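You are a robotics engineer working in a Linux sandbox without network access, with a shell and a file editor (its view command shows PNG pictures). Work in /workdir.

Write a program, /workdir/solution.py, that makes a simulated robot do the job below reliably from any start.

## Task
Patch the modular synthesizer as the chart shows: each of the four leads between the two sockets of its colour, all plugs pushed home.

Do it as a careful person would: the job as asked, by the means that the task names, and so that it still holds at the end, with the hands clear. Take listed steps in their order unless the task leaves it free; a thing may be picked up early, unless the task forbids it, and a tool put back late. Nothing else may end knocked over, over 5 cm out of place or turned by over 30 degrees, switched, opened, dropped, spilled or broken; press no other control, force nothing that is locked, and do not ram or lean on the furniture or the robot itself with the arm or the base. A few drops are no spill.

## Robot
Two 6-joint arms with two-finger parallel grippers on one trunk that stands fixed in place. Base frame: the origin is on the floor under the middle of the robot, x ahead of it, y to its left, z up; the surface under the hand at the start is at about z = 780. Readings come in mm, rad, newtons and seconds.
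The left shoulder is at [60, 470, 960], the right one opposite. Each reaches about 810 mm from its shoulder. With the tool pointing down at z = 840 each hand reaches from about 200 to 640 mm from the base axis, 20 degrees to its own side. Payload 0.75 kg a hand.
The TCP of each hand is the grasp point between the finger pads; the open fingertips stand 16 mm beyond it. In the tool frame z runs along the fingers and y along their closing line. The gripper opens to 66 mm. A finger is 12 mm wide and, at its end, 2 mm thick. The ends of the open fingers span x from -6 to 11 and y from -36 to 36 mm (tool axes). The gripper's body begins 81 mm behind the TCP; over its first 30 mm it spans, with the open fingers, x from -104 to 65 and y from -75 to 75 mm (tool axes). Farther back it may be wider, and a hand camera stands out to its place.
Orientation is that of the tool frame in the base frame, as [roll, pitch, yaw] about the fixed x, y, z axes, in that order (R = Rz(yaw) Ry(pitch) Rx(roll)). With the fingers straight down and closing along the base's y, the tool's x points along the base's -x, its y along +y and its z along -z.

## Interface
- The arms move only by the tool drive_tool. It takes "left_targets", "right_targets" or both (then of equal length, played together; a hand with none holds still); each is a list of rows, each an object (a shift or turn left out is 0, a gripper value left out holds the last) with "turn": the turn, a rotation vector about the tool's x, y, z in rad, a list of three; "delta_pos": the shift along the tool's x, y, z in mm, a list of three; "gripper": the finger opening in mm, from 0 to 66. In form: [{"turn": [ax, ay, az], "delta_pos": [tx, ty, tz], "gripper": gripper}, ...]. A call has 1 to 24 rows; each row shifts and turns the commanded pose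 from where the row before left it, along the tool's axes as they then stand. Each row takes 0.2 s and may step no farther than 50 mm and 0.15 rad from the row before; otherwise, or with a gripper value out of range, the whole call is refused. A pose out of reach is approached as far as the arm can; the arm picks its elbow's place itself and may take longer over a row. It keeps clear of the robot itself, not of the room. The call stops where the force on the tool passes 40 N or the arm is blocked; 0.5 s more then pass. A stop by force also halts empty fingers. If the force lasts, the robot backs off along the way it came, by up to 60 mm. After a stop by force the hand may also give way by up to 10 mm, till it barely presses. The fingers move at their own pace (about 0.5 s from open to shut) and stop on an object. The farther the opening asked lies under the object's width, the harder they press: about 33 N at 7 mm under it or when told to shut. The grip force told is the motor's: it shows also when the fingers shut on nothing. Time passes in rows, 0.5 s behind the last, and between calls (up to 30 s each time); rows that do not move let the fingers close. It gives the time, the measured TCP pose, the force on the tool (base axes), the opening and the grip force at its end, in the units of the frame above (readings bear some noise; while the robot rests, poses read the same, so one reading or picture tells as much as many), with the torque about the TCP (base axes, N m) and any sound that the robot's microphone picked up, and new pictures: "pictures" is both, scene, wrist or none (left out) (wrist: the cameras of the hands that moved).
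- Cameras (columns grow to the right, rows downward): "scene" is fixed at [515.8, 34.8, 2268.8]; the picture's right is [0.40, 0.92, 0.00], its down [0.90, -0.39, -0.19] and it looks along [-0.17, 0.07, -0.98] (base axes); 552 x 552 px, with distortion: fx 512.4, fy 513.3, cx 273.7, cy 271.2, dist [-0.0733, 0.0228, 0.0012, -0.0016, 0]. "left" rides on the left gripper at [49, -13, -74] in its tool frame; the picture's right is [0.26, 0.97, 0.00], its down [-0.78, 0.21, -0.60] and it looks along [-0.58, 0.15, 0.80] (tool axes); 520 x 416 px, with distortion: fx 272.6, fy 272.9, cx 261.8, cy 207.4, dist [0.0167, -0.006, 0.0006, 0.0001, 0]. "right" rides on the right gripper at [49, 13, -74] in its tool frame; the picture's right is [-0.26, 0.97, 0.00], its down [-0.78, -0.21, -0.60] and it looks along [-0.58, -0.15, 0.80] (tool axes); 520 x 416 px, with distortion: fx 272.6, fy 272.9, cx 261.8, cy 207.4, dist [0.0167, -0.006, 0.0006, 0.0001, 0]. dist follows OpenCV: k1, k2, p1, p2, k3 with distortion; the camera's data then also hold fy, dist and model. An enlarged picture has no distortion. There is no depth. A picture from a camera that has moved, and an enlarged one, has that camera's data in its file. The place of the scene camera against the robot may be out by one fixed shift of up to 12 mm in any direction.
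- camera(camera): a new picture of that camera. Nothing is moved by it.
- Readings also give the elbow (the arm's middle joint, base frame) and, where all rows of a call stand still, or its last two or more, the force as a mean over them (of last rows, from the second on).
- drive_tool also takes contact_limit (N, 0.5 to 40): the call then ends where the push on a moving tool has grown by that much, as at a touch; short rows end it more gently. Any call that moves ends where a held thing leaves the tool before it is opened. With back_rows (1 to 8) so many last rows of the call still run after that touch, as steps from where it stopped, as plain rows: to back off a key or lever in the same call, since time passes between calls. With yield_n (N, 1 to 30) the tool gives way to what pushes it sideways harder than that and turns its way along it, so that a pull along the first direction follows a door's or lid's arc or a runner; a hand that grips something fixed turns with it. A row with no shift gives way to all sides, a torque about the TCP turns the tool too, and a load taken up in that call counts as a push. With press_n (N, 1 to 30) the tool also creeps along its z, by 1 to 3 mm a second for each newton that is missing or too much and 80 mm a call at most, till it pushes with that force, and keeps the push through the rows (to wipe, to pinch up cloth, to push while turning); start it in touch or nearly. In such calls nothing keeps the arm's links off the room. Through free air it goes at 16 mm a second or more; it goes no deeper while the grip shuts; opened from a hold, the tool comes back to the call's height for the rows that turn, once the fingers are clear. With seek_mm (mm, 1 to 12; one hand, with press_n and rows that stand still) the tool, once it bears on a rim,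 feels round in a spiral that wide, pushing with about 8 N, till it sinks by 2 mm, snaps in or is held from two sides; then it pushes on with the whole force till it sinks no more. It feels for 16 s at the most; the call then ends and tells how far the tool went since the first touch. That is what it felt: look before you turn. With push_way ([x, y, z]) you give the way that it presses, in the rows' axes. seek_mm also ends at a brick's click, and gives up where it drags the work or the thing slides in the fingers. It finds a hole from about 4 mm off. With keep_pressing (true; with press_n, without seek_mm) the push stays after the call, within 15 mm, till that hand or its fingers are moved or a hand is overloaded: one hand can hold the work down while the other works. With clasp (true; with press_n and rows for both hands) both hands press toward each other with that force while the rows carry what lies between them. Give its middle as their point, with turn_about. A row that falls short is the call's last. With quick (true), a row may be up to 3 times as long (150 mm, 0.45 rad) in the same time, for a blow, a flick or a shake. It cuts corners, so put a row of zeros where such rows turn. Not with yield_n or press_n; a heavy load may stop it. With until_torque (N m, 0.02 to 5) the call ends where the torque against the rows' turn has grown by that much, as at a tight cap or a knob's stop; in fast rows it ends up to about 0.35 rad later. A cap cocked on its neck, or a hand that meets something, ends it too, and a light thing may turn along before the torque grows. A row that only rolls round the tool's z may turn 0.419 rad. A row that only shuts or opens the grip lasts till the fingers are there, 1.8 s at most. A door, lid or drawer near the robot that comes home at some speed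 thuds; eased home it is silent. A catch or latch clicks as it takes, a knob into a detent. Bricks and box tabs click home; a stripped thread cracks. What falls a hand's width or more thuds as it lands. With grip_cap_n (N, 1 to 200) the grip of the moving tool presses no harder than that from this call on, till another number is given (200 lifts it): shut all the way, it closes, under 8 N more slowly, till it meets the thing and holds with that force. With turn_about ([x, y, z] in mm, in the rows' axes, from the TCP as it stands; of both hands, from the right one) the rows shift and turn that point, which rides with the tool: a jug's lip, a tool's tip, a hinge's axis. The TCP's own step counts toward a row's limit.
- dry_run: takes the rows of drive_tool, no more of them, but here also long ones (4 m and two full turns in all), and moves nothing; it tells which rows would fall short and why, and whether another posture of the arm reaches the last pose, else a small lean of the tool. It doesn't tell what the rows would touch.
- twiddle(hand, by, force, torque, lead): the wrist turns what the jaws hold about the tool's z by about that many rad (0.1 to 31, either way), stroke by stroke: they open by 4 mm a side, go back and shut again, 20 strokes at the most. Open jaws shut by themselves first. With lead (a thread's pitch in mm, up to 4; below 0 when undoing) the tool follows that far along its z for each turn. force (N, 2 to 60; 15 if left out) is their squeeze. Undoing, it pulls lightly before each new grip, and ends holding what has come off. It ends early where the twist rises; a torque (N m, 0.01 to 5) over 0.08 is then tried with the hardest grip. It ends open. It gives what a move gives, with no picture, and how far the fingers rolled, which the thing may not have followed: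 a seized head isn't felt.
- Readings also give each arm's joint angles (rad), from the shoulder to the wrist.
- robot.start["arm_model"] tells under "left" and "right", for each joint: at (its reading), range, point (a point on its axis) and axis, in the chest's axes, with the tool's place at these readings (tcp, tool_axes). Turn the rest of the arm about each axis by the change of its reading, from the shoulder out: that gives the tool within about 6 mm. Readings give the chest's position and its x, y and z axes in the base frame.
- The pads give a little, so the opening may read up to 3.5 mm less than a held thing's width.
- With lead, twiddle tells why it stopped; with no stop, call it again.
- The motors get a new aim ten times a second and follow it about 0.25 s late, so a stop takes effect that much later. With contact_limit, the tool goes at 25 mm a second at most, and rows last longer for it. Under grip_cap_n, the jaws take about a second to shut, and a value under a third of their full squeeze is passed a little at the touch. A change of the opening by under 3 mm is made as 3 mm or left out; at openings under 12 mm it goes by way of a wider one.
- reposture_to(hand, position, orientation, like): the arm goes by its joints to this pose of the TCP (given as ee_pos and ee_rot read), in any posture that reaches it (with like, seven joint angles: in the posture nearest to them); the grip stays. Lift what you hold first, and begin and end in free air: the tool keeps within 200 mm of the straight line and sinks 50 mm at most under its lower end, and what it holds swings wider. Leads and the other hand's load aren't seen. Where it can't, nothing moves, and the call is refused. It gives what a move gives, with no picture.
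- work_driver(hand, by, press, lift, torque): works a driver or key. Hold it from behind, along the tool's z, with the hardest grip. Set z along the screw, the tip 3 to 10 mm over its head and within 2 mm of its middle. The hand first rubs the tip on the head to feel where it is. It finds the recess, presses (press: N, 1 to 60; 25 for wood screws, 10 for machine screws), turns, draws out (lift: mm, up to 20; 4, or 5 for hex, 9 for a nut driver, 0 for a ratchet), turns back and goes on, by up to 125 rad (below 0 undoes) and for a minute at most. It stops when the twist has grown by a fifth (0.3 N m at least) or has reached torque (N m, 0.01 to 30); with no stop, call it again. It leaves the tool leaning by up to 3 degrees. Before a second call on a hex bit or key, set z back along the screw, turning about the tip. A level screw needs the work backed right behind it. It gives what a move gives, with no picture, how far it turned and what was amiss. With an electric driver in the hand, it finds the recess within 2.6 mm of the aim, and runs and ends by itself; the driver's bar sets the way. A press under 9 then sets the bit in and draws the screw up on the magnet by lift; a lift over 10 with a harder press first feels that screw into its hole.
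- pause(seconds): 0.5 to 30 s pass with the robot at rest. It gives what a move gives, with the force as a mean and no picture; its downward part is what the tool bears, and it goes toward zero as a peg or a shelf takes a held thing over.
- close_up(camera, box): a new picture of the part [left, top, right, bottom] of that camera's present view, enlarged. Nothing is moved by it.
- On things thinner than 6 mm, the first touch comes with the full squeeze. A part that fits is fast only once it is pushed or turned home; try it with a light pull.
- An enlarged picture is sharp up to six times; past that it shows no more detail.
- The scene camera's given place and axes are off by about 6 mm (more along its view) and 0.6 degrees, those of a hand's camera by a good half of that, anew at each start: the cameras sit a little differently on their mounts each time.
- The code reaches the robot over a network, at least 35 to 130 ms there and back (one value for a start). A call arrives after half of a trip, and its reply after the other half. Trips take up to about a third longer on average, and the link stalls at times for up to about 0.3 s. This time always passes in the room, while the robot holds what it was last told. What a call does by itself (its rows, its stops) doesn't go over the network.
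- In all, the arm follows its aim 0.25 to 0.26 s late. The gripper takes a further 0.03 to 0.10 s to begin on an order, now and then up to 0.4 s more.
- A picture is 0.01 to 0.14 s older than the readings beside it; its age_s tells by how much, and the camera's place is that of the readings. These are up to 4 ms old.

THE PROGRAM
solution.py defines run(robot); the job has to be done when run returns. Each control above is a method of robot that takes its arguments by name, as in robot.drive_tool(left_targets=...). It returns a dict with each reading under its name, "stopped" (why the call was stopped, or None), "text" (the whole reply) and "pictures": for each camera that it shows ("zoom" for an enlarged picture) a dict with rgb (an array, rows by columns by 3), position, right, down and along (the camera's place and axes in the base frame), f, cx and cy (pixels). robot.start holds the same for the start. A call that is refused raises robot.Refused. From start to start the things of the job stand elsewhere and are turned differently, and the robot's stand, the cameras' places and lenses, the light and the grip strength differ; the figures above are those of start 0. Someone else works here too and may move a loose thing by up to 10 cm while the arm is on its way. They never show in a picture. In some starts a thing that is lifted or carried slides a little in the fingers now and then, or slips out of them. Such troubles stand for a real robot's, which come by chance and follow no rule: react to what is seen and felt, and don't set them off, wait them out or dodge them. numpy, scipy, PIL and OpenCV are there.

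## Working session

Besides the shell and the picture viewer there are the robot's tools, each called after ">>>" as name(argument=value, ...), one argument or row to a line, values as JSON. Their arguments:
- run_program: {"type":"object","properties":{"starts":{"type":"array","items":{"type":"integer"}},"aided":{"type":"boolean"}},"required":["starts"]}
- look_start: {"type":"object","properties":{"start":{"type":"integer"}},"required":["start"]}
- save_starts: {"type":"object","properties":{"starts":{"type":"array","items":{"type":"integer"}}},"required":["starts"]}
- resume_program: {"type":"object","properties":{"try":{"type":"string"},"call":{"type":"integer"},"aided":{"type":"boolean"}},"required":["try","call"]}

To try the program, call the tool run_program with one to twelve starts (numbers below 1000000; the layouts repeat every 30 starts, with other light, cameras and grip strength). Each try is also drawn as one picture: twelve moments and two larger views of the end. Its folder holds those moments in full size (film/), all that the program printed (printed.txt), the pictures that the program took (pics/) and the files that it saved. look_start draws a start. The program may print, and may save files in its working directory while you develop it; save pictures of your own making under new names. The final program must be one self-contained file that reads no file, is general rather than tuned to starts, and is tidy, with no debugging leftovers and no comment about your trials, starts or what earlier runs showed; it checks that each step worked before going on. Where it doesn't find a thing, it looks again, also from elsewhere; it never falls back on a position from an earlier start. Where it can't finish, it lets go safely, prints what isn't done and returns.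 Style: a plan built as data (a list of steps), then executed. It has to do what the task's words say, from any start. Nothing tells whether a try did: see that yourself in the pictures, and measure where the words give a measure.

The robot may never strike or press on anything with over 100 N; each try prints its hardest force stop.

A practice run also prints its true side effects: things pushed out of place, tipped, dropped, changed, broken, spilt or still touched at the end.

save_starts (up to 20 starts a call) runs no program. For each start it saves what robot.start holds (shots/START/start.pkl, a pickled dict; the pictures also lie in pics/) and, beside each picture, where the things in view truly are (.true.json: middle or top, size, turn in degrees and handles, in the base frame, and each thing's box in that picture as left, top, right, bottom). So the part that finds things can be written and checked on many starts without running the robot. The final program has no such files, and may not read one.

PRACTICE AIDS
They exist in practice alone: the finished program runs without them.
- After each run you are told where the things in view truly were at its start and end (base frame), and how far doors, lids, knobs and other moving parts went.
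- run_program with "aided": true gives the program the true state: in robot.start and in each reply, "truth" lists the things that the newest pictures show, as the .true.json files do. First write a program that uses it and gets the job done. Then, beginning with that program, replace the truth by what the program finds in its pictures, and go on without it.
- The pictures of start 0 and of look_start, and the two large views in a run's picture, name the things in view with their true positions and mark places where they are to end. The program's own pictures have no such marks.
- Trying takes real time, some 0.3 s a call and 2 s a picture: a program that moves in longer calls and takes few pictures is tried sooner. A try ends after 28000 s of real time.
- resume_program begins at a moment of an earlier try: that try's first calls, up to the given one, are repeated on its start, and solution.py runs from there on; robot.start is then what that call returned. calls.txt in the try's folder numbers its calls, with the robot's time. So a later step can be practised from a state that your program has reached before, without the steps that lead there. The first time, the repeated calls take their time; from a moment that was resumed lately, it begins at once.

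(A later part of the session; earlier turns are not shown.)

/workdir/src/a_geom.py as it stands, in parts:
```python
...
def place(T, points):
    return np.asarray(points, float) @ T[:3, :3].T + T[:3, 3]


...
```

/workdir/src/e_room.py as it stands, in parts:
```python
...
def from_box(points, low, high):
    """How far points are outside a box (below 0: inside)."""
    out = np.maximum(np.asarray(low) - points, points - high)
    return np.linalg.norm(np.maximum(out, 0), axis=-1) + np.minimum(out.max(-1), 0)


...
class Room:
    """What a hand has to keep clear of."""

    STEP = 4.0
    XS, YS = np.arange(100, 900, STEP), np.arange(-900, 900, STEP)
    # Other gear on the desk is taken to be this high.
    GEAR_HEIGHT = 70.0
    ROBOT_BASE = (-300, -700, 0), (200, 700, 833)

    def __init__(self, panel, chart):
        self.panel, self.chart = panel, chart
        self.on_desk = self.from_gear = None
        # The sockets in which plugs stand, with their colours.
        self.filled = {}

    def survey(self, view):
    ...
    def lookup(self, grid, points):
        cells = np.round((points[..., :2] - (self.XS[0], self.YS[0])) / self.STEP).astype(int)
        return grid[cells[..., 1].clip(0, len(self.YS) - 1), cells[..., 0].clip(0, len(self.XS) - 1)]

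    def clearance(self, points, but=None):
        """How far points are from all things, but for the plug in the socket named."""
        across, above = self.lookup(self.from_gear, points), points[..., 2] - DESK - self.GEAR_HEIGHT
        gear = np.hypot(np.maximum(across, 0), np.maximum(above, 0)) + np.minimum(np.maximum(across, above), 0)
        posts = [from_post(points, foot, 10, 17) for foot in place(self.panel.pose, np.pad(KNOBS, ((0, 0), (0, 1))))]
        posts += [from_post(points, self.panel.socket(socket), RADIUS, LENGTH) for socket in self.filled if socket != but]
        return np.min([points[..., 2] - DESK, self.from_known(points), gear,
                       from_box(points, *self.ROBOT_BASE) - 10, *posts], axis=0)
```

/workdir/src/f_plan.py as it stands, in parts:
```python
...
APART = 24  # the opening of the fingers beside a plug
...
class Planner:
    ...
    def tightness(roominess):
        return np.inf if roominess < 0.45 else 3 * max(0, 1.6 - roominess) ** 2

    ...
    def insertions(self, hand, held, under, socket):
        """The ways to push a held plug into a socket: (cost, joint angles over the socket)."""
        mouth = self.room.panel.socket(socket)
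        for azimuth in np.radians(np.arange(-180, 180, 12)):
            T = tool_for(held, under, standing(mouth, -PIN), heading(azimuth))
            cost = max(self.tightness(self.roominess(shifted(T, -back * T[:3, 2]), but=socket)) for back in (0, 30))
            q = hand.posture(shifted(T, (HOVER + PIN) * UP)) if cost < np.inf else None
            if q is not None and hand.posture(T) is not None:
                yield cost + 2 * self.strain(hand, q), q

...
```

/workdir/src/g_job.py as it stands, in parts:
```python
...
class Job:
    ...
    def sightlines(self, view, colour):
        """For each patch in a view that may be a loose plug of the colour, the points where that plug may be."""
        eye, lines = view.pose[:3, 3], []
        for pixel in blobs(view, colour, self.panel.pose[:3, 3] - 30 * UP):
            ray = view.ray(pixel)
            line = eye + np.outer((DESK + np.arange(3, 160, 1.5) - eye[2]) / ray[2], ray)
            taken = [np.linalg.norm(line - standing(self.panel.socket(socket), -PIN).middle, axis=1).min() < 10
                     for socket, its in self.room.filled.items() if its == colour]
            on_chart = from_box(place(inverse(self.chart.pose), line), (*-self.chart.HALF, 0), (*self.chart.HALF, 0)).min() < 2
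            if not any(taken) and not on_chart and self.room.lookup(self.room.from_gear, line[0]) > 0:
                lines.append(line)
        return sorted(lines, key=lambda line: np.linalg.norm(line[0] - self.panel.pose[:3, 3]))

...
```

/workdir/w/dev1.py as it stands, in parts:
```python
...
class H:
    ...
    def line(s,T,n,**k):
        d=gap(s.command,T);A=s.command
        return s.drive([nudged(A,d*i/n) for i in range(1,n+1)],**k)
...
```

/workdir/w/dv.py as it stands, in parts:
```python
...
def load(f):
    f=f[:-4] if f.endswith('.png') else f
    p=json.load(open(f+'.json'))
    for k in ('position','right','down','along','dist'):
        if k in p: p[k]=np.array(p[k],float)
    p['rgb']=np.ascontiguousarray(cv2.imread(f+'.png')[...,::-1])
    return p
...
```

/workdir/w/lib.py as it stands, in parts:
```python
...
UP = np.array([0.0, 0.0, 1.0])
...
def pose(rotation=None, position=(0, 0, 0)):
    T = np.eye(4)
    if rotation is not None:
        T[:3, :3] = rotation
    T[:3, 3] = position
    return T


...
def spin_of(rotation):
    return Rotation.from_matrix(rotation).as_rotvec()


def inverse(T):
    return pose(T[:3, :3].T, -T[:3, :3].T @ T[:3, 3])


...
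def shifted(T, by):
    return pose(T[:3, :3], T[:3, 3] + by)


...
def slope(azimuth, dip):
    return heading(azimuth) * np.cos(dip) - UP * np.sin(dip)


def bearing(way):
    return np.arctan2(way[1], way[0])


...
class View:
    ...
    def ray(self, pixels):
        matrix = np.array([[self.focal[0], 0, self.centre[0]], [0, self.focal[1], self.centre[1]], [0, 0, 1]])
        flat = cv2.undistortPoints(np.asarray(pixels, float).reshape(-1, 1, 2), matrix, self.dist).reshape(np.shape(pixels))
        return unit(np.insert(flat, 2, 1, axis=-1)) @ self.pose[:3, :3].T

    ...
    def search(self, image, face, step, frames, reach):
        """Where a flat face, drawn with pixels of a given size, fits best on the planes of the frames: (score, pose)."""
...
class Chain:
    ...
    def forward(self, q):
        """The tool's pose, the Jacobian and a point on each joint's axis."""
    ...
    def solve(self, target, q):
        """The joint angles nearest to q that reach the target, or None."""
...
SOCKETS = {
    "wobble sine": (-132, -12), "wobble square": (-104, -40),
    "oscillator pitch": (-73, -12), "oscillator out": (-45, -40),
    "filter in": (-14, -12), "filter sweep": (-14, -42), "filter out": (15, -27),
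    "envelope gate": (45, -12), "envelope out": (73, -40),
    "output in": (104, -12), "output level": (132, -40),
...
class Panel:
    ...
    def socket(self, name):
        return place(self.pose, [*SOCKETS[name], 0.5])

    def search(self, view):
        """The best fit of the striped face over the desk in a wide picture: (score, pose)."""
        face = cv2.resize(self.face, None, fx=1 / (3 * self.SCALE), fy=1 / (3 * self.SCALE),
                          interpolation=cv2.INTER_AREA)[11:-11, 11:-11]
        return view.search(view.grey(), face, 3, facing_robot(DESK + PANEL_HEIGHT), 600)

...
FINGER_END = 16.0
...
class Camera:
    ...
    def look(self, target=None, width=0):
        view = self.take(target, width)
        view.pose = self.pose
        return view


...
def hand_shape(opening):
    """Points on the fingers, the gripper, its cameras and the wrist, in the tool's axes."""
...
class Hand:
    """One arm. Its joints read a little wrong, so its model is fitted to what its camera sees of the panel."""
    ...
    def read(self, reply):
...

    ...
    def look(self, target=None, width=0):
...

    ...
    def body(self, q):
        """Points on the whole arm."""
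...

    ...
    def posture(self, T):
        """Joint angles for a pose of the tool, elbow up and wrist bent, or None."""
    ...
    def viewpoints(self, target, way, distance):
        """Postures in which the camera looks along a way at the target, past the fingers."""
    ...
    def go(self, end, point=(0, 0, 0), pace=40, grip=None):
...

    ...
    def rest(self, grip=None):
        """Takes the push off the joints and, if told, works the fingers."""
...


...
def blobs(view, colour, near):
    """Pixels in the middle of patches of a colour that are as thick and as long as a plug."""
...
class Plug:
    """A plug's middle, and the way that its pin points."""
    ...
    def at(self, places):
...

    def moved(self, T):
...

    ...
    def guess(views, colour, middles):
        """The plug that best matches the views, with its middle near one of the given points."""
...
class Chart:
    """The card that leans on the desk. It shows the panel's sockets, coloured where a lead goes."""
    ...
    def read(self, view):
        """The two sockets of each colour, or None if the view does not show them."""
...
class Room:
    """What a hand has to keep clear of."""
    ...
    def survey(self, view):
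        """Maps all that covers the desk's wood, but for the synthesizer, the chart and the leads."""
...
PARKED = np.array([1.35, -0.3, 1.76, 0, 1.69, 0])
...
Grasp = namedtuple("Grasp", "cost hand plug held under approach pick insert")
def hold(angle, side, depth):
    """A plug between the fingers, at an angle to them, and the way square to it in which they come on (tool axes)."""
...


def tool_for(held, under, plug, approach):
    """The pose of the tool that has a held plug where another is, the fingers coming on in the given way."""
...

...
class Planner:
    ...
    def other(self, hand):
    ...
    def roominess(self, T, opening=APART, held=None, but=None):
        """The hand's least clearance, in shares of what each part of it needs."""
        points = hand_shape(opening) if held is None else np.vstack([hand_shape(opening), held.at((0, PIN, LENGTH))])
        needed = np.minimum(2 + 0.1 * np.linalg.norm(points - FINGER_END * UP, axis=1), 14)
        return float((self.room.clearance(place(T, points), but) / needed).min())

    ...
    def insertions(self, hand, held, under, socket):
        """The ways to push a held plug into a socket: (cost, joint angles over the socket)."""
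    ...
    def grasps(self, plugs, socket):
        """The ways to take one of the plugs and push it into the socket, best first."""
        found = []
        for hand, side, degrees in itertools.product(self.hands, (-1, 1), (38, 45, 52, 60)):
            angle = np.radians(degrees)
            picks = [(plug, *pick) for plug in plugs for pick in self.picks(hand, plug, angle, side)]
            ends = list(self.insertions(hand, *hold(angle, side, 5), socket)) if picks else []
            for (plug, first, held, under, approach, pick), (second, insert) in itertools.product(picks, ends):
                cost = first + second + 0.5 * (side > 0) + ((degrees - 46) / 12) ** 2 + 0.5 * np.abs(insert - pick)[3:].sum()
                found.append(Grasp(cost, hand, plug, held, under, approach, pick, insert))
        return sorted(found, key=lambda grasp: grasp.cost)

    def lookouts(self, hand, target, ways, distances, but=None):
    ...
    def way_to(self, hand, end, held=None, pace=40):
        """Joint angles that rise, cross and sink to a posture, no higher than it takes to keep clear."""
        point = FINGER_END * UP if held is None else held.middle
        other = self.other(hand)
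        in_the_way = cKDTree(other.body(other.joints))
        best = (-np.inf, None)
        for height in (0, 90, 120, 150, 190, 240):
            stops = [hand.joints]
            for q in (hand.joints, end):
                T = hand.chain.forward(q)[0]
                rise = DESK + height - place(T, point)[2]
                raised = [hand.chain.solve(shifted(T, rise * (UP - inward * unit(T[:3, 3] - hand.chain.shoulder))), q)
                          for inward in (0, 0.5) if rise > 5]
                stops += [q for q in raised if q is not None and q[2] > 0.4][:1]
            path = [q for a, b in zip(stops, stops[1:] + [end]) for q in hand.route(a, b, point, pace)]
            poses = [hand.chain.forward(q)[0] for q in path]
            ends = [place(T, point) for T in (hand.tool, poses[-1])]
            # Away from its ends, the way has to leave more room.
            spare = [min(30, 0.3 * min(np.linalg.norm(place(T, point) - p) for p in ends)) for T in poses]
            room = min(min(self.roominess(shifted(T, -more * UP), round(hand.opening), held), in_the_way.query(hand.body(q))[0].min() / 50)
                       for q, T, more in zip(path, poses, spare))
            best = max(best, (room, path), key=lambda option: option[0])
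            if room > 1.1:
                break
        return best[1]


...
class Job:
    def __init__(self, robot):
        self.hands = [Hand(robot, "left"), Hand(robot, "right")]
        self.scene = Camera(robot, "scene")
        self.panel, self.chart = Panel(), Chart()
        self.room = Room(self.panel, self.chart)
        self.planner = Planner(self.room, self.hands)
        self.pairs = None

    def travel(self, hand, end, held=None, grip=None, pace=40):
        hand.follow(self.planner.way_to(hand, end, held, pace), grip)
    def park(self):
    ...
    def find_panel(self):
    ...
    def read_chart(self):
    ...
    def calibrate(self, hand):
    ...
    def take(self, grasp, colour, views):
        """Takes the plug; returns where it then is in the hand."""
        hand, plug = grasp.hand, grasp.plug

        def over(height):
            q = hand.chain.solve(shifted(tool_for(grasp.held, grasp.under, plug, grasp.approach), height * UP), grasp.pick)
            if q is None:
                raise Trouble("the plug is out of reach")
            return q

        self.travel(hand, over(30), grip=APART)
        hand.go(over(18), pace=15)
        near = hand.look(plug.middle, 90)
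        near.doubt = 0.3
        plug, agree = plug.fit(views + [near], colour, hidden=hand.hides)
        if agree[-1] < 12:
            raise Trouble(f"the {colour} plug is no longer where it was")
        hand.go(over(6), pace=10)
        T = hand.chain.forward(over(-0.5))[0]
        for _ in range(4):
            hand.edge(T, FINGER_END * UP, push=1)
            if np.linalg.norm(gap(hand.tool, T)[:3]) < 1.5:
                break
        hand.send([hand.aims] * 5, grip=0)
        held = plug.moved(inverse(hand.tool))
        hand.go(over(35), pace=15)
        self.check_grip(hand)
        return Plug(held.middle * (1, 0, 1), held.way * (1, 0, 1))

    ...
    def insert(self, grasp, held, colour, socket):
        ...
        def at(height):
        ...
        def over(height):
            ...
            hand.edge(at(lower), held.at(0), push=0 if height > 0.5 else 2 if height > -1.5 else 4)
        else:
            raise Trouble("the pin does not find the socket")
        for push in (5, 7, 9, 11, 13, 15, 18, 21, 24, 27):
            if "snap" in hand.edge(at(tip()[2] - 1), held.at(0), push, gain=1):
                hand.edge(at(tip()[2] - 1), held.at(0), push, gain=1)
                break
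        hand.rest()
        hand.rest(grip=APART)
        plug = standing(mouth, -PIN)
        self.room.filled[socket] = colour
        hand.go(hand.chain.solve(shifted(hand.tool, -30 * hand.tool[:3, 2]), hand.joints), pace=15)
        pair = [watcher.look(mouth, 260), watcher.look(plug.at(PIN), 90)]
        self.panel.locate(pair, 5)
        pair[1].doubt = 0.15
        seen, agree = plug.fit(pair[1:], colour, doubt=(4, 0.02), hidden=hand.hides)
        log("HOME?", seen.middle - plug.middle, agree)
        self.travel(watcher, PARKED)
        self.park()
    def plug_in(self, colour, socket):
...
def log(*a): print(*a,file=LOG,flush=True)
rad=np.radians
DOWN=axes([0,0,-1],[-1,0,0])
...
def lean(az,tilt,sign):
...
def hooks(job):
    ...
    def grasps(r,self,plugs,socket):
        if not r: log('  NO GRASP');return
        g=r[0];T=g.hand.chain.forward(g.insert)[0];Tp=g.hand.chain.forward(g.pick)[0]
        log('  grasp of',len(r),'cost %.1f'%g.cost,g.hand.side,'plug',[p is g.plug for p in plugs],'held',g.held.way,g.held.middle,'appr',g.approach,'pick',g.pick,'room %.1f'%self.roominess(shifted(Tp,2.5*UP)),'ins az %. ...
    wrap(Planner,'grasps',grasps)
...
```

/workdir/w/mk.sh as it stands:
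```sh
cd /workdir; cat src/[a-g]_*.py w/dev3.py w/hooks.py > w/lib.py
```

```bash
cd /workdir; python - <<'EOF'
s=open('/workdir/src/f_plan.py').read()
s=s.replace("needed = np.minimum(2 + 0.1 * np.linalg.norm(points - FINGER_END * UP, axis=1), 14)","needed = np.clip(2 + 0.1 * (FINGER_END - points[:, 2]), 2, 14)")
open('/workdir/src/f_plan.py','w').write(s)
EOF
sh w/mk.sh; cat > w/t8.py <<'EOF'
import sys;sys.path.insert(0,'/workdir/w')
from lib import *
for n,c,sock in ((2,'red','filter in'),(17,'red','filter in'),(14,'yellow','output in'),(5,'red','filter in'),(5,'green','filter sweep')):
    S=pickle.load(open('/workdir/runs/02%d_start%d/survey.pkl'%(3 if n==5 else 4,n),'rb'));P=S['P'];w=S['wide'];C=Chart();C.search(w);R=Room(P,C);R.survey(w);H=S['H'];PL=Planner(R,H)
    k=int(c=='yellow');sv=S['side'][k];h=H[k];plugs=[]
    for px in blobs(sv,c,P.pose[:3,3]-45*UP):
        d=sv.ray(px);e=sv.pose[:3,3];mid=e+np.outer((np.array([785.5,785.6])-e[2])/d[2],d)
        g=Plug.guess([sv],c,mid);plugs.append(Plug(mid[0],g.way*[1,1,0]))
    print(n,c,[(p.middle[:2],p.way[:2]) for p in plugs],P.socket(sock))
    for side in (-1,1):
        for d in (38,45,52,60):
            info=[]
            for p in plugs[:2]:
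                T=tool_for(*hold(rad(d),side,4.5),p,-UP);info.append(('%.1f'%PL.roominess(shifted(T,2.5*UP)),h.posture(T)))
            print(' ',side,d,info,'ins',[(int(np.degrees(bearing(h.chain.forward(q)[0][:3,2]))),round(float(c_),1)) for c_,q in PL.insertions(h,*hold(rad(d),side,5),sock)][:8])
EOF
cd /tmp; python /workdir/w/t8.py | sed 's/array//g' | cut -c1-230
```

```text
2 red [(([237.6 ,  71.25]), ([-0.36,  0.93])), (([254.15,  54.09]), ([1., 0.])), (([361.92,  90.89]), ([ 0.07, -1.  ])), (([405.78,  92.55]), ([ 0.09, -1.  ]))] [ 418.62 -121.35  830.5 ]
  -1 38 [('-10.0', None), ('-5.7', ([ 1.51,  0.66,  1.83, -1.12,  0.99,  2.41]))] ins [(-95, 1.8), (-84, 0.1), (-71, 0.9), (-47, 0.1), (-36, 0.0), (-24, 1.6)]
  -1 45 [('-10.0', None), ('-5.7', ([ 1.47,  0.62,  1.83, -1.01,  0.9 ,  2.29]))] ins [(-95, 2.3), (-83, 1.6), (-72, 2.5), (-47, 1.2), (-35, 0.2), (-24, 0.6)]
  -1 52 [('-10.0', None), ('-5.7', ([ 1.43,  0.58,  1.82, -0.88,  0.83,  2.15]))] ins [(-36, 0.7), (-24, 0.2), (-12, 2.6)]
  -1 60 [('-10.4', None), ('-5.7', ([ 1.37,  0.55,  1.81, -0.7 ,  0.77,  1.95]))] ins [(-36, 0.9), (-24, 2.1)]
  1 38 [('-10.0', None), ('-5.8', ([ 1.52,  0.67,  1.83, -1.12,  0.99, -0.71]))] ins [(-83, 0.4), (-71, 0.0), (-59, 0.1), (-48, 0.0), (-36, 0.3), (-24, 2.0)]
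  1 45 [('-10.0', None), ('-5.7', ([ 1.48,  0.63,  1.83, -1.01,  0.9 , -0.83]))] ins [(-95, 0.9), (-83, 0.1), (-71, 0.8), (-60, 1.4), (-48, 0.9), (-36, 0.2), (-24, 0.7)]
  1 52 [('-10.0', ([1.16, 1.01, 0.96, 0.02, 1.78, 0.03])), ('-5.7', ([ 1.44,  0.59,  1.83, -0.88,  0.83, -0.98]))] ins [(-95, 2.5), (-83, 0.6), (-36, 0.6), (-24, 0.2), (-12, 2.7)]
  1 60 [('-10.4', ([1.16, 0.88, 1.15, 0.02, 1.58, 0.03])), ('-5.7', ([ 1.38,  0.56,  1.81, -0.7 ,  0.77, -1.17]))] ins [(-83, 2.6), (-36, 1.7), (-24, 0.1), (-12, 2.3)]
17 red [(([368.44, 176.11]), ([-0.15, -0.99])), (([341.8 , 201.93]), ([-0.96, -0.28])), (([368.91, 187.68]), ([-0.01,  1.  ])), (([434.54, 216.81]), ([-0.22, -0.97])), (([477.61, 208.84]), ([-0.11, -0.99]))] [517.95 -15.92 830.5 ]
  -1 38 [('-4.6', ([ 0.38,  0.53,  2.12,  1.35,  0.89, -2.47])), ('-4.6', ([ 0.48,  0.8 ,  1.51,  0.53,  1.58, -2.57]))] ins [(-95, 1.2), (-83, 0.0), (-71, 0.0), (-59, 0.2), (-35, 0.7), (-24, 2.1), (-12, 2.5), (0, 3.3)]
  -1 45 [('-4.6', ([ 0.43,  0.48,  2.11,  1.23,  0.79, -2.32])), ('-4.7', ([ 0.51,  0.73,  1.58,  0.49,  1.46, -2.55]))] ins [(-95, 2.2), (-83, 1.5), (-72, 1.7), (-59, 2.6), (-36, 5.1)]
  -1 52 [('-4.6', ([ 0.48,  0.44,  2.09,  1.07,  0.71, -2.12])), ('-4.7', ([ 0.54,  0.66,  1.65,  0.44,  1.35, -2.52]))] ins []
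  -1 60 [('-4.6', ([ 0.55,  0.42,  2.06,  0.84,  0.65, -1.86])), ('-5.6', ([ 0.58,  0.59,  1.73,  0.38,  1.22, -2.47]))] ins []
  1 38 [('-4.6', ([0.37, 0.55, 2.12, 1.36, 0.9 , 0.65])), ('-4.6', ([0.48, 0.82, 1.49, 0.53, 1.58, 0.56]))] ins [(-83, 0.0), (-71, 0.0), (-59, 0.1), (-47, 0.3), (-36, 0.2), (-24, 0.0), (-12, 0.0), (0, 1.0)]
  1 45 [('-4.6', ([0.42, 0.49, 2.12, 1.24, 0.79, 0.8 ])), ('-4.7', ([0.5 , 0.75, 1.56, 0.48, 1.47, 0.58]))] ins [(-95, 0.7), (-83, 0.0), (-71, 0.1), (-59, 1.0), (-48, 1.6), (-36, 1.1), (-24, 0.2), (-12, 0.0)]
  1 52 [('-4.6', ([0.47, 0.45, 2.1 , 1.08, 0.71, 0.99])), ('-4.7', ([0.53, 0.68, 1.63, 0.43, 1.35, 0.61]))] ins [(-96, 2.5), (-83, 0.0), (-71, 0.5), (-24, 0.6), (-12, 0.0), (0, 0.1)]
  1 60 [('-4.6', ([0.54, 0.42, 2.07, 0.85, 0.65, 1.26])), ('-5.6', ([0.57, 0.6 , 1.71, 0.37, 1.22, 0.66]))] ins [(-83, 1.9), (-71, 2.4), (-59, 4.1), (-24, 4.2)]
14 yellow [(([ 229.37, -113.36]), ([-0.05,  1.  ])), (([ 272.9 , -119.35]), ([-0.05,  1.  ]))] [362.66 -81.09 830.5 ]
  -1 38 [('-1.6', ([ 0.74,  0.4 ,  2.46,  2.07,  0.76, -2.76])), ('-0.7', ([ 0.62,  0.44,  2.35,  1.87,  0.77, -2.64]))] ins [(-179, 4.8), (-72, 0.5), (-60, 0.0), (-47, 0.0), (-35, 0.0), (-23, 0.0), (-11, 0.4), (0, 0.5)]
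  -1 45 [('-1.4', ([ 0.79,  0.34,  2.43,  1.94,  0.6 , -2.57])), ('-0.7', ([ 0.67,  0.39,  2.32,  1.73,  0.63, -2.45]))] ins [(-60, 1.1), (-47, 0.0), (-35, 0.5), (-23, 3.3), (24, 4.6), (71, 1.0), (83, 0.1), (95, 0.0)]
  -1 52 [('-1.4', ([ 0.84,  0.3 ,  2.38,  1.7 ,  0.46, -2.28])), ('-0.4', ([ 0.72,  0.35,  2.28,  1.49,  0.52, -2.17]))] ins [(-47, 0.3), (71, 0.6), (84, 0.0), (95, 0.0), (107, 0.0)]
  -1 60 [('-1.3', ([ 0.9 ,  0.28,  2.31,  1.23,  0.37, -1.77])), ('0.2', ([ 0.78,  0.33,  2.22,  1.1 ,  0.45, -1.73]))] ins [(72, 0.1), (83, 0.0), (95, 0.0), (107, 0.0)]
  1 38 [('-2.7', ([0.73, 0.42, 2.47, 2.08, 0.78, 0.35])), ('-0.8', ([0.61, 0.46, 2.35, 1.88, 0.78, 0.47]))] ins [(179, 2.0), (-71, 0.2), (-59, 0.0), (-47, 0.0), (-35, 0.0), (-23, 0.0), (-11, 0.0), (0, 0.0)]
  1 45 [('-1.7', ([0.77, 0.36, 2.44, 1.95, 0.61, 0.54])), ('-0.7', ([0.66, 0.4 , 2.33, 1.74, 0.64, 0.66]))] ins [(-71, 1.8), (-59, 0.0), (-47, 0.0), (-35, 0.0), (-23, 0.0), (-11, 0.0), (0, 0.0), (12, 0.0)]
  1 52 [('-1.4', ([0.83, 0.31, 2.39, 1.72, 0.47, 0.82])), ('-0.7', ([0.71, 0.36, 2.29, 1.51, 0.52, 0.93]))] ins [(-59, 0.8), (-47, 0.0), (-35, 0.0), (-23, 0.0), (-11, 0.0), (0, 0.0), (12, 0.0), (24, 0.4)]
  1 60 [('-1.2', ([0.88, 0.29, 2.33, 1.27, 0.37, 1.32])), ('-0.4', ([0.77, 0.34, 2.23, 1.12, 0.45, 1.37]))] ins [(-60, 4.0), (-47, 0.9), (-35, 0.0), (-23, 0.1), (-12, 0.9), (0, 0.2), (12, 0.9), (23, 0.2)]
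5 red [(([423.73, 526.49]), ([-0.31,  0.95])), (([454.4 , 505.69]), ([ 0.14, -0.99])), (([450.92, 312.88]), ([-0.23,  0.97])), (([485.77, 322.34]), ([-0.34, -0.94])), (([453.48, 167.9 ]), ([ 0.07, -1.  ])), (([497.29, 170.39]), ([
  -1 38 [('-10.2', ([ 0.22,  0.69,  1.75, -0.73,  1.4 ,  2.59])), ('-18.0', ([-0.51,  0.67,  1.79,  0.91,  1.29, -2.45]))] ins [(-71, 2.3), (-60, 2.7), (-36, 1.4), (-24, 3.2)]
  -1 45 [('-10.3', ([ 0.19,  0.63,  1.8 , -0.67,  1.3 ,  2.54])), ('-18.0', ([-0.47,  0.61,  1.82,  0.84,  1.19, -2.37]))] ins [(-83, 4.2), (-71, 2.2), (-60, 2.5), (-35, 1.0), (-24, 1.5), (-12, 4.8)]
  -1 52 [('-10.4', ([ 0.15,  0.57,  1.84, -0.61,  1.2 ,  2.48])), ('-17.9', ([-0.43,  0.56,  1.85,  0.76,  1.1 , -2.29]))] ins []
  -1 60 [('-10.4', ([ 0.09,  0.5 ,  1.89, -0.53,  1.09,  2.39])), ('-17.9', ([-0.37,  0.51,  1.87,  0.65,  1.01, -2.17]))] ins []
  1 38 [('-10.2', ([ 0.23,  0.71,  1.74, -0.73,  1.4 , -0.55])), ('-18.0', ([-0.52,  0.69,  1.78,  0.91,  1.29,  0.69]))] ins [(-71, 3.0), (-59, 1.5), (-48, 1.3), (-36, 1.9), (-24, 4.1)]
  1 45 [('-10.3', ([ 0.19,  0.64,  1.79, -0.67,  1.3 , -0.59])), ('-18.0', ([-0.48,  0.63,  1.81,  0.84,  1.19,  0.76]))] ins [(-83, 3.1), (-71, 0.9), (-59, 0.2), (-48, 0.3), (-36, 0.3), (-23, 1.5)]
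  1 52 [('-10.4', ([ 0.16,  0.58,  1.83, -0.61,  1.2 , -0.65])), ('-17.9', ([-0.44,  0.57,  1.84,  0.76,  1.1 ,  0.84]))] ins [(-83, 2.4), (-71, 0.3), (-59, 1.2), (-48, 1.8), (-36, 0.8), (-24, 0.6), (-12, 2.9)]
  1 60 [('-10.4', ([ 0.1 ,  0.51,  1.88, -0.53,  1.09, -0.74])), ('-17.9', ([-0.38,  0.52,  1.87,  0.65,  1.01,  0.96]))] ins [(-83, 3.3), (-71, 2.4), (-36, 2.5), (-24, 0.5), (-12, 2.2)]
5 green [(([424.19, 491.85]), ([-0.1 ,  0.99])), (([573.15, 146.91]), ([ 0.29, -0.96])), (([615.49, 158.48]), ([ 0.29, -0.96]))] [481.11 -73.41 830.5 ]
  -1 38 [('-9.9', ([ 0.34,  0.65,  1.84, -0.8 ,  1.32,  2.58])), ('0.7', ([ 0.32,  0.85,  1.41,  1.32,  0.75, -1.88]))] ins [(-83, 2.0), (-72, 0.4), (-60, 3.4), (-35, 2.2), (-24, 3.2)]
  -1 45 [('-10.0', ([ 0.3 ,  0.59,  1.88, -0.75,  1.23,  2.52])), ('1.5', ([ 0.35,  0.84,  1.35,  1.07,  0.73, -1.63]))] ins [(-95, 5.1), (-83, 2.2), (-71, 1.6), (-60, 3.1), (-12, 5.0)]
  -1 52 [('-10.0', ([ 0.26,  0.53,  1.92, -0.68,  1.13,  2.45])), ('1.8', ([ 0.38,  0.84,  1.28,  0.81,  0.76, -1.38]))] ins []
  -1 60 [('-10.0', ([ 0.2 ,  0.47,  1.95, -0.58,  1.02,  2.34])), ('1.8', ([ 0.41,  0.86,  1.17,  0.56,  0.85, -1.13]))] ins []
  1 38 [('-9.9', ([ 0.35,  0.67,  1.83, -0.8 ,  1.33, -0.55])), ('-1.1', ([0.31, 0.85, 1.42, 1.33, 0.75, 1.24]))] ins [(-83, 2.5), (-71, 0.7), (-59, 0.0), (-48, 0.0), (-36, 0.4), (-24, 1.8)]
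  1 45 [('-10.0', ([ 0.31,  0.6 ,  1.87, -0.74,  1.23, -0.61])), ('-0.9', ([0.34, 0.84, 1.37, 1.09, 0.73, 1.48]))] ins [(-95, 4.1), (-84, 0.9), (-71, 0.0), (-59, 0.4), (-47, 0.5), (-36, 0.1), (-24, 0.4), (-12, 2.8)]
  1 52 [('-10.0', ([ 0.27,  0.54,  1.91, -0.68,  1.13, -0.69])), ('-0.6', ([0.37, 0.84, 1.3 , 0.83, 0.75, 1.74]))] ins [(-95, 2.7), (-83, 0.3), (-71, 0.5), (-59, 1.8), (-36, 0.8), (-24, 0.0), (-12, 1.7)]
  1 60 [('-10.0', ([ 0.21,  0.48,  1.95, -0.58,  1.03, -0.79])), ('-0.1', ([0.41, 0.86, 1.19, 0.57, 0.84, 1.99]))] ins [(-95, 4.0), (-83, 2.0), (-71, 2.7), (-36, 2.4), (-24, 1.9), (-12, 2.2)]
```

```bash
cd /workdir; cp solution.py w/full.py; cat > solution.py <<'EOF'
import sys;sys.path.insert(0,'/workdir/w')
from lib import *
def run(robot):
    h=Hand(robot,'left');r=Hand(robot,'right');r.go(PARKED)
    def dry(Ts):
        rows=[];c=h.command
        for T in Ts:
            d=inverse(c)@T;rows.append({'delta_pos':d[:3,3].tolist(),'turn':spin_of(d[:3,:3]).tolist()});c=T
        return robot.dry_run(left_targets=rows)['text']
    h.go(h.posture(pose(DOWN,[250,200,980])))
    for x in (120,150,170,180,190,200,210,220):
        log(x,dry([pose(DOWN,[x,200,980]),pose(DOWN,[x,200,790])])[:230])
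    for x in (300,270,250,230,210):
        R=lean(rad(-90),rad(45),-1)
        log('rail',x,dry([at(R,[x,200,900]),at(R,[x,200,785])])[:230])
    h.go(h.posture(pose(DOWN,[300,200,1000])))
    q=next(h.viewpoints(np.array([170,250,830.]),slope(rad(170),rad(50)),230),None)
    if q is not None: h.go(q);h.look()
EOF
```

```text
(no output)
```

>>> run_program(
  starts=[14],
)

```text
start 14: the program ran to its end; ended at 15 s after 19 calls; force stops 0; side effects: none; picture: runs/025_start14/film.png
truly, at the start (base frame, mm): red patch lead middle [269.0, 358.0, 783.0]; red patch plug middle [258.0, 260.0, 785.0], turned -153.0 degrees; red patch plug middle [302.0, 265.0, 785.0], turned -156.0 degrees; green patch lead middle [458.0, 319.0, 783.0]; green patch plug middle [397.0, 240.0, 785.0], turned 160.0 degrees; green patch plug middle [437.0, 222.0, 785.0], turned 169.0 degrees; yellow patch lead middle [245.0, -225.0, 783.0]; yellow patch plug middle [235.0, -127.0, 785.0], turned -179.0 degrees; yellow patch plug middle [279.0, -132.0, 785.0], turned -176.0 degrees; blue patch lead middle [377.0, -307.0, 783.0]; blue patch plug middle [378.0, -208.0, 785.0], turned 177.0 degrees; blue patch plug middle [421.0, -218.0, 785.0], turned -174.0 degrees; output knob middle [419.0, -111.0, 838.0], turned to -0.0 degrees (shut -135.0, open 135.0); envelope knob middle [421.0, -52.0, 838.0], turned to -0.0 degrees (shut -135.0, open 135.0); wobble knob middle [428.0, 125.0, 838.0], turned to -0.0 degrees (shut -135.0, open 135.0); filter knob middle [424.0, 7.0, 838.0], turned to -0.0 degrees (shut -135.0, open 135.0)
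truly, at the end (base frame, mm): red patch lead middle [269.0, 358.0, 783.0]; red patch plug middle [258.0, 260.0, 785.0], turned -153.0 degrees; red patch plug middle [302.0, 265.0, 785.0], turned -156.0 degrees; green patch lead middle [458.0, 319.0, 783.0]; green patch plug middle [397.0, 240.0, 785.0], turned 160.0 degrees; green patch plug middle [437.0, 222.0, 785.0], turned 169.0 degrees; yellow patch lead middle [245.0, -225.0, 783.0]; yellow patch plug middle [235.0, -127.0, 785.0], turned -179.0 degrees; yellow patch plug middle [279.0, -132.0, 785.0], turned -176.0 degrees; blue patch lead middle [377.0, -307.0, 783.0]; blue patch plug middle [378.0, -208.0, 785.0], turned 177.0 degrees; blue patch plug middle [421.0, -218.0, 785.0], turned -174.0 degrees; wobble knob middle [428.0, 125.0, 838.0], turned to -0.0 degrees (shut -135.0, open 135.0); oscillator knob middle [426.0, 66.0, 838.0], turned to -0.0 degrees (shut -135.0, open 135.0); modular synthesizer middle [384.0, 8.0, 806.0], turned -92.0 degrees; filter knob middle [424.0, 7.0, 838.0], turned to -0.0 degrees (shut -135.0, open 135.0)
truly, parts that move: output knob turns from -135 (shut) to 135 (open) degrees: -0 at the start, -0 to -0 on the way, -0 at the end; envelope knob turns from -135 (shut) to 135 (open) degrees: -0 at the start, -0 to -0 on the way, -0 at the end; wobble knob turns from -135 (shut) to 135 (open) degrees: -0 at the start, -0 to -0 on the way, -0 at the end; filter knob turns from -135 (shut) to 135 (open) degrees: -0 at the start, -0 to -0 on the way, -0 at the end; oscillator knob turns from -135 (shut) to 135 (open) degrees: -0 at the start, -0 to -0 on the way, -0 at the end
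```

```bash
cd /workdir; cat runs/025_start14/log.txt; ls runs/025_start14/pics
```

```text
120 left hand would fall short: row 2 (row 2: the arm would meet the robot's body; short by 61.0 mm and 0.0 rad; no clear posture reaches the last pose from here)
150 left hand would fall short: row 2 (row 2: the arm would meet the robot's body; short by 61.0 mm and 0.0 rad; no clear posture reaches the last pose from here)
170 left hand would fall short: row 2 (row 2: the arm would meet the robot's body; short by 61.0 mm and 0.0 rad; no clear posture reaches the last pose from here)
180 left hand would fall short: row 2 (row 2: the arm would meet the robot's body; short by 61.0 mm and 0.0 rad; no clear posture reaches the last pose from here)
190 left hand would fall short: row 2 (row 2: the arm would meet the robot's body; short by 28.0 mm and 0.0 rad; no clear posture reaches the last pose from here; it does with the tool turned by [0.0, 0.262, 0.0] rad about the base ax
200 every row is in reach
210 every row is in reach
220 every row is in reach
rail 300 every row is in reach
rail 270 every row is in reach
rail 250 every row is in reach
rail 230 left hand would fall short: row 2 (row 2: the arm would meet the robot's body; short by 28.0 mm and 0.0 rad; no clear posture reaches the last pose from here; it does with the tool turned by [0.0, 0.175, -0.192] rad about the base
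rail 210 left hand would fall short: row 2 (row 2: the arm would meet the robot's body; short by 55.0 mm and 0.0 rad; no clear posture reaches the last pose from here)
000_left.json
000_left.png
000_right.json
000_right.png
000_scene.json
000_scene.png
021_left.json
021_left.png
```

```bash
cd /workdir; python - <<'EOF'
s=open('/workdir/src/e_room.py').read()
s=s.replace("(200, 700, 833)","(170, 700, 835)").replace("from_box(points, *self.ROBOT_BASE) - 10","from_box(points, *self.ROBOT_BASE)")
open('/workdir/src/e_room.py','w').write(s)
s=open('/workdir/src/f_plan.py').read()
s=s.replace('''            cost = max(self.tightness(self.roominess(shifted(T, -back * T[:3, 2]), but=socket)) for back in (0, 30))
''','''            # A push is commanded as a pose well below the real one, and that has to be clear of the robot's base.
            if from_box(place(T, hand_shape(APART)) - 25 * UP, *Room.ROBOT_BASE).min() < 20:
                continue
            cost = max(self.tightness(self.roominess(shifted(T, -back * T[:3, 2]), but=socket)) for back in (0, 30))
''')
open('/workdir/src/f_plan.py','w').write(s)
s=open('/workdir/src/g_job.py').read()
s=s.replace("if not any(taken) and not on_chart and self.room.lookup(self.room.from_gear, line[0]) > 0:","on_desk = self.room.lookup(self.room.on_desk, line[0]) or self.room.lookup(self.room.on_desk, line[0] + (25, 0, 0))\n            if on_desk and not any(taken) and not on_chart and self.room.lookup(self.room.from_gear, line[0]) > 0:")
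open('/workdir/src/g_job.py','w').write(s)
EOF
sh w/mk.sh; cp w/full.py solution.py
```

```text
(no output)
```

>>> run_program(
  starts=[0],
)

```text
start 0: the program ran to its end; ended at 98 s after 45 calls; force stops 0; side effects: none; picture: runs/026_start0/film.png
truly, at the start (base frame, mm): red patch lead middle [263.0, 360.0, 783.0]; red patch plug middle [289.0, 265.0, 785.0], turned -131.0 degrees; red patch plug middle [328.0, 286.0, 785.0], turned -134.0 degrees; green patch lead middle [407.0, 354.0, 783.0]; green patch plug middle [386.0, 257.0, 785.0], turned -163.0 degrees; green patch plug middle [430.0, 257.0, 785.0], turned -168.0 degrees; yellow patch lead middle [250.0, -332.0, 783.0]; yellow patch plug middle [251.0, -233.0, 785.0], turned 175.0 degrees; yellow patch plug middle [294.0, -243.0, 785.0], turned -147.0 degrees; blue patch lead middle [426.0, -301.0, 783.0]; blue patch plug middle [393.0, -207.0, 785.0], turned -163.0 degrees; blue patch plug middle [437.0, -202.0, 785.0], turned -154.0 degrees; output knob middle [412.0, -88.0, 838.0], turned to -0.0 degrees (shut -135.0, open 135.0); envelope knob middle [409.0, -29.0, 838.0], turned to -0.0 degrees (shut -135.0, open 135.0); filter knob middle [406.0, 30.0, 838.0], turned to -0.0 degrees (shut -135.0, open 135.0); wobble knob middle [400.0, 148.0, 838.0], turned to -0.0 degrees (shut -135.0, open 135.0)
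truly, at the end (base frame, mm): red patch lead middle [263.0, 360.0, 783.0]; red patch plug middle [289.0, 265.0, 785.0], turned -131.0 degrees; red patch plug middle [328.0, 286.0, 785.0], turned -134.0 degrees; green patch lead middle [407.0, 354.0, 783.0]; green patch plug middle [386.0, 257.0, 785.0], turned -163.0 degrees; green patch plug middle [430.0, 257.0, 785.0], turned -168.0 degrees; yellow patch lead middle [263.0, -332.0, 783.0]; yellow patch plug middle [251.0, -233.0, 785.0], turned 172.0 degrees; yellow patch plug middle [291.0, -239.0, 785.0], turned -135.0 degrees; blue patch lead middle [426.0, -301.0, 783.0]; blue patch plug middle [393.0, -207.0, 785.0], turned -163.0 degrees; blue patch plug middle [437.0, -202.0, 785.0], turned -154.0 degrees; output knob middle [412.0, -88.0, 838.0], turned to -0.0 degrees (shut -135.0, open 135.0); guitar channel fader middle [538.0, -266.0, 847.0], slid to 0.0 (shut 0.0, open 72.0); keys channel fader middle [538.0, -220.0, 847.0], slid to 0.0 (shut 0.0, open 72.0); envelope knob middle [409.0, -29.0, 838.0], turned to -0.0 degrees (shut -135.0, open 135.0)
truly, parts that move: output knob turns from -135 (shut) to 135 (open) degrees: -0 at the start, -0 to -0 on the way, -0 at the end; envelope knob turns from -135 (shut) to 135 (open) degrees: -0 at the start, -0 to -0 on the way, -0 at the end; filter knob turns from -135 (shut) to 135 (open) degrees: -0 at the start, -0 to -0 on the way, -0 at the end; wobble knob turns from -135 (shut) to 135 (open) degrees: -0 at the start, -0 to -0 on the way, -0 at the end; oscillator knob turns from -135 (shut) to 135 (open) degrees: -0 at the start, -0 to -0 on the way, -0 at the end; drums channel fader slides from 0 (shut) to 72 (open) mm: 0 at the start, 0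 to 0 on the way, 0 at the end; spare channel fader slides from 0 (shut) to 72 (open) mm: 0 at the start, 0 to 0 on the way, 0 at the end; guitar channel fader slides from 0 (shut) to 72 (open) mm: 0 at the start, 0 to 0 on the way, 0 at the end
TROUBLE stopped in row 7 (right hand): the held thing left the tool; the commanded pose is now the measured one
```

```bash
cd /workdir; cut -c1-210 runs/026_start0/log.txt | head -120
```

```text
  locate 41 [-0.69 -2.44  0.93] [-0.03  0.02 -0.79]
  locate 56 [-1.21  7.47  2.93] [ 0.31  0.35 -3.12]
  locate 35 [0.86 0.56 1.3 ] [-0.01  0.05  0.29]
  locate 43 [-0.57  0.5  -0.49] [ 0.04  0.14 -0.24]
  locate 64 [-0.24  0.57 -0.61] [-0.33  0.16 -0.08]
  locate 60 [-0.97  2.66 -5.04] [ 1.08  1.16 -2.78]
  locate 62 [-0.82  8.3   2.01] [ 0.56 -0.4  -0.33]
  locate 37 [ 0.88 -1.56 -0.81] [ 0.1  -0.1   0.05]
  locate 35 [-0.42  0.48  0.27] [-0.11 -0.03 -0.06]
STEP yellow output in
  fit 1 yellow uvz [269.29 -87.37 -44.07] way [-0.96  0.28  0.01] moved [ 0.01 -0.43  1.04] 8.5 deg [65 66 71]
  fit 2 yellow uvz [ 256.7  -129.49  -44.  ] way [-0.96  0.29  0.01] moved [ 0.1  -0.66  1.1 ] 8.5 deg [69 67 71]
  grasp of 25 cost 4.7 right plug [True, False] held [-0.87  0.    0.5 ] [ 3.69  0.   16.18] appr [-0.17  0.05 -0.98] pick [ 0.46  0.24  2.42  1.12  0.58 -1.91] room 1.5 ins az 96 [0.59 0.45 1.96 1.49 0.89 0.83
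  fit 3 yellow uvz [269.53 -86.92 -44.68] way [-0.96  0.28  0.01] moved [ 0.46 -0.21 -0.61] 0.1 deg [65 66 41 69]
   edge F1 miss [-1.   -0.49  0.81] z 787.6 rot [-0.66  1.14  0.5 ] F [0.3 0.2 1.1]  
  took [ 2.67 -0.   15.63] [-0.87  0.    0.5 ] planned [ 3.69  0.   16.18] open 9.2
TROUBLE stopped in row 7 (right hand): the held thing left the tool; the commanded pose is now the measured one Traceback (most recent call last):
  File "solution.py", line 11, in run
    job.plug_in(c,s)
    ~~~~~~~~~~~^^^^^
  File "/workdir/w/lib.py", line 1231, in g
    r=f(*a,**k)
  File "/workdir/w/lib.py", line 1191, in plug_in
    self.insert(grasp, self.take(grasp, colour, views), colour, socket)
    ~~~~~~~~~~~^^^^^^^^^^^^^^^^^^^^^^^^^^^^^^^^^^^^^^^^^^^^^^^^^^^^^^^^
  File "/workdir/w/lib.py", line 1149, in insert
    self.travel(hand, over(HOVER + 14), held, pace=30)
    ~~~~~~~~~~~^^^^^^^^^^^^^^^^^^^^^^^^^^^^^^^^^^^^^^^
  File "/workdir/w/lib.py", line 967, in travel
    hand.follow(self.planner.way_to(hand, end, held, pace), grip)
    ~~~~~~~~~~~^^^^^^^^^^^^^^^^^^^^^^^^^^^^^^^^^^^^^^^^^^^^^^^^^^
  File "/workdir/w/lib.py", line 522, in follow
    self.send(aims, grip)
    ~~~~~~~~~^^^^^^^^^^^^
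  File "/workdir/w/lib.py", line 502, in send
    raise Trouble(reply["stopped"] or "a pose was out of reach")
lib.Trouble: stopped in row 7 (right hand): the held thing left the tool; the commanded pose is now the measured one
```

```bash
cd /workdir; ls runs/026_start0/film runs/026_start0/pics | head -50 | tr '\n' ' '; python w/mont.py w/m0.png 3 0.9 runs/026_start0/fits/003.png runs/026_start0/film/*1[0-2]*.png $(ls runs/026_start0/pics/*.png | tail -2)
```

```text
runs/026_start0/film: 00_0s.png 01_8s.png 02_10s.png 03_20s.png 04_32s.png 05_39s.png 06_57s.png 07_66s.png 08_80s.png 09_86s.png 10_97s.png 11_98s.png  runs/026_start0/pics: 000_left.json 000_left.png 000_right.json 000_right.png 000_scene.json 000_scene.png 004_scene.json 004_scene.png 005_zoom.json 005_zoom.png 006_zoom.json 006_zoom.png 007_scene.json 007_scene.png 008_zoom.json 008_zoom.png 010_left.json 010_left.png 014_left.json 014_left.png 017_left.json 017_left.png 021_left.json 021_left.png 025_right.json 025_right.png 029_right.json 029_right.png 033_right.json 033_right.png 036_right.json 036_right.png 039_zoom.json 039_zoom.png 041_zoom.json 
```

View /workdir/runs/026_start0/film.png

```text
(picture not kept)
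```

```bash
cd /workdir; python - <<'EOF'
s=open('/workdir/src/f_plan.py').read()
s=s.replace('''+ 0.5 * np.abs(insert - pick)[3:].sum()
                found.append(Grasp(cost, hand, plug, held, under, approach, pick, insert))
        return sorted(found, key=lambda grasp: grasp.cost)
''','''+ 0.2 * np.abs(insert - pick)[3:].sum()
                found.append(Grasp(cost, hand, plug, held, under, approach, pick, insert))
        found = sorted(found, key=lambda grasp: grasp.cost)[:200]
        return sorted((grasp._replace(cost=grasp.cost + 0.8 * abs(self.twist(grasp))) for grasp in found), key=lambda grasp: grasp.cost)

    @staticmethod
    def twist(grasp):
        """How far the plug, and its cord with it, turns about its own axis on the way to the socket."""
        turns = [grasp.hand.chain.forward(q)[0][:3, :3] for q in np.linspace(grasp.pick, grasp.insert, 8)]
        return sum(spin_of(a.T @ b) @ grasp.held.way for a, b in zip(turns, turns[1:]))
''')
s=s.replace('''            room = min(min(self.roominess(shifted(T, -more * UP), round(hand.opening), held), in_the_way.query(hand.body(q))[0].min() / 50)
                       for q, T, more in zip(path, poses, spare))
''','''            room = min((min(self.roominess(shifted(T, -more * UP), round(hand.opening), held), in_the_way.query(hand.body(q))[0].min() / 50)
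                        for q, T, more in zip(path, poses, spare) if more > 3), default=np.inf)
''')
open('/workdir/src/f_plan.py','w').write(s)
s=open('/workdir/src/g_job.py').read()
s=s.replace("        self.pairs = None\n","        self.pairs = None\n        self.carried = None\n",1)
s=s.replace('''        held = plug.moved(inverse(hand.tool))
        hand.go(over(35)''','''        held = plug.moved(inverse(hand.tool))
        self.carried = (hand, held, over(25), over(1.5))
        hand.go(over(35)''')
s=s.replace('''        hand.rest(grip=APART)
        plug =''','''        hand.rest(grip=APART)
        self.carried = None
        plug =''')
s+='''
    def recover(self):
        """After trouble: lays a held plug back where it came from, and parks both hands."""
        carried, self.carried = self.carried, None
        if carried:
            hand, held, above, down = carried
            if np.abs(self.planner.other(hand).joints - PARKED).max() > 0.1:
                self.travel(self.planner.other(hand), PARKED)
            if hand.opening > 2:
                hand.go(hand.chain.solve(shifted(hand.tool, 25 * UP), hand.joints), pace=10)
                self.travel(hand, above, held)
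                hand.go(down, pace=10)
            hand.rest(grip=APART)
        self.park()
'''
open('/workdir/src/g_job.py','w').write(s)
s=open('/workdir/w/hooks.py').read()
s=s.replace("'cost %.1f'%g.cost,","'cost %.1f twist %.0f'%(g.cost,np.degrees(self.twist(g))),")
open('/workdir/w/hooks.py','w').write(s)
EOF
sh w/mk.sh
cat > w/full.py <<'EOF'
import sys;sys.path.insert(0,'/workdir/w')
from lib import *
def run(robot):
    job=Job(robot);hooks(job);log(job.hands[0].chain.limits.T)
    job.park();job.find_panel();job.read_chart()
    for h in job.hands: job.calibrate(h)
    order=sorted(job.pairs,key=lambda c:-sum(SOCKETS[s][1] for s in job.pairs[c]))
    for c in order:
        for s in sorted(job.pairs[c],key=lambda s:(-SOCKETS[s][1],-abs(SOCKETS[s][0]))):
            for k in range(2):
                try:
                    job.plug_in(c,s);break
                except Trouble as e:
                    log('TROUBLE',e,[f.name for f in traceback.extract_tb(e.__traceback__) if f.name!='g'][2:])
                    try: job.recover()
                    except Trouble as e: log('TROUBLE in recover',e)
            cv2.imwrite('after_%s.png'%s.replace(' ','_'),job.scene.look(job.panel.pose[:3,3],800).rgb[...,::-1])
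EOF
cp w/full.py solution.py
```

```text
(no output)
```

>>> run_program(
  starts=[0],
)

```text
start 0: the program ran to its end; ended at 665 s after 399 calls; force stops 0; side effects: none; picture: runs/027_start0/film.png
truly, at the start (base frame, mm): red patch lead middle [263.0, 360.0, 783.0]; red patch plug middle [289.0, 265.0, 785.0], turned -131.0 degrees; red patch plug middle [328.0, 286.0, 785.0], turned -134.0 degrees; green patch lead middle [407.0, 354.0, 783.0]; green patch plug middle [386.0, 257.0, 785.0], turned -163.0 degrees; green patch plug middle [430.0, 257.0, 785.0], turned -168.0 degrees; yellow patch lead middle [250.0, -332.0, 783.0]; yellow patch plug middle [251.0, -233.0, 785.0], turned 175.0 degrees; yellow patch plug middle [294.0, -243.0, 785.0], turned -147.0 degrees; blue patch lead middle [426.0, -301.0, 783.0]; blue patch plug middle [393.0, -207.0, 785.0], turned -163.0 degrees; blue patch plug middle [437.0, -202.0, 785.0], turned -154.0 degrees; output knob middle [412.0, -88.0, 838.0], turned to -0.0 degrees (shut -135.0, open 135.0); envelope knob middle [409.0, -29.0, 838.0], turned to -0.0 degrees (shut -135.0, open 135.0); filter knob middle [406.0, 30.0, 838.0], turned to -0.0 degrees (shut -135.0, open 135.0); wobble knob middle [400.0, 148.0, 838.0], turned to -0.0 degrees (shut -135.0, open 135.0)
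truly, at the end (base frame, mm): red patch lead middle [380.0, 135.0, 870.0]; red patch plug middle [303.0, 223.0, 794.0], turned 114.0 degrees; red patch plug middle [353.0, 41.0, 842.0], turned -145.0 degrees; green patch lead middle [307.0, 201.0, 844.0]; green patch plug middle [347.0, 159.0, 842.0], turned 59.0 degrees; green patch plug middle [408.0, 233.0, 788.0], turned 96.0 degrees; yellow patch lead middle [239.0, -304.0, 786.0]; yellow patch plug middle [242.0, -191.0, 785.0], turned 168.0 degrees; yellow patch plug middle [302.0, -248.0, 787.0], turned -163.0 degrees; blue patch lead middle [413.0, -56.0, 876.0]; blue patch plug middle [330.0, -47.0, 842.0], turned -36.0 degrees; blue patch plug middle [447.0, -143.0, 792.0], turned -18.0 degrees; wobble knob middle [400.0, 148.0, 838.0], turned to 0.0 degrees (shut -135.0, open 135.0); oscillator knob middle [403.0, 89.0, 838.0], turned to 0.0 degrees (shut -135.0, open 135.0); output knob middle [412.0, -88.0, 838.0], turned to 0.0 degrees (shut -135.0, open 135.0); modular synthesizer middle [366.0, 28.0, 806.0], turned -87.0 degrees
truly, parts that move: output knob turns from -135 (shut) to 135 (open) degrees: -0 at the start, -0 to -0 on the way, 0 at the end; envelope knob turns from -135 (shut) to 135 (open) degrees: -0 at the start, -0 to -0 on the way, 0 at the end; filter knob turns from -135 (shut) to 135 (open) degrees: -0 at the start, -0 to -0 on the way, 0 at the end; wobble knob turns from -135 (shut) to 135 (open) degrees: -0 at the start, -0 to -0 on the way, 0 at the end; oscillator knob turns from -135 (shut) to 135 (open) degrees: -0 at the start, -0 to -0 on the way, 0 at the end; drums channel fader slides from 0 (shut) to 72 (open) mm: 0 at the start, 0 to 0 on the way, 0 at the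 end; spare channel fader slides from 0 (shut) to 72 (open) mm: 0 at the start, 0 to 0 on the way, 0 at the end; guitar channel fader slides from 0 (shut) to 72 (open) mm: 0 at the start, 0 to 0 on the way, 0 at the end
```

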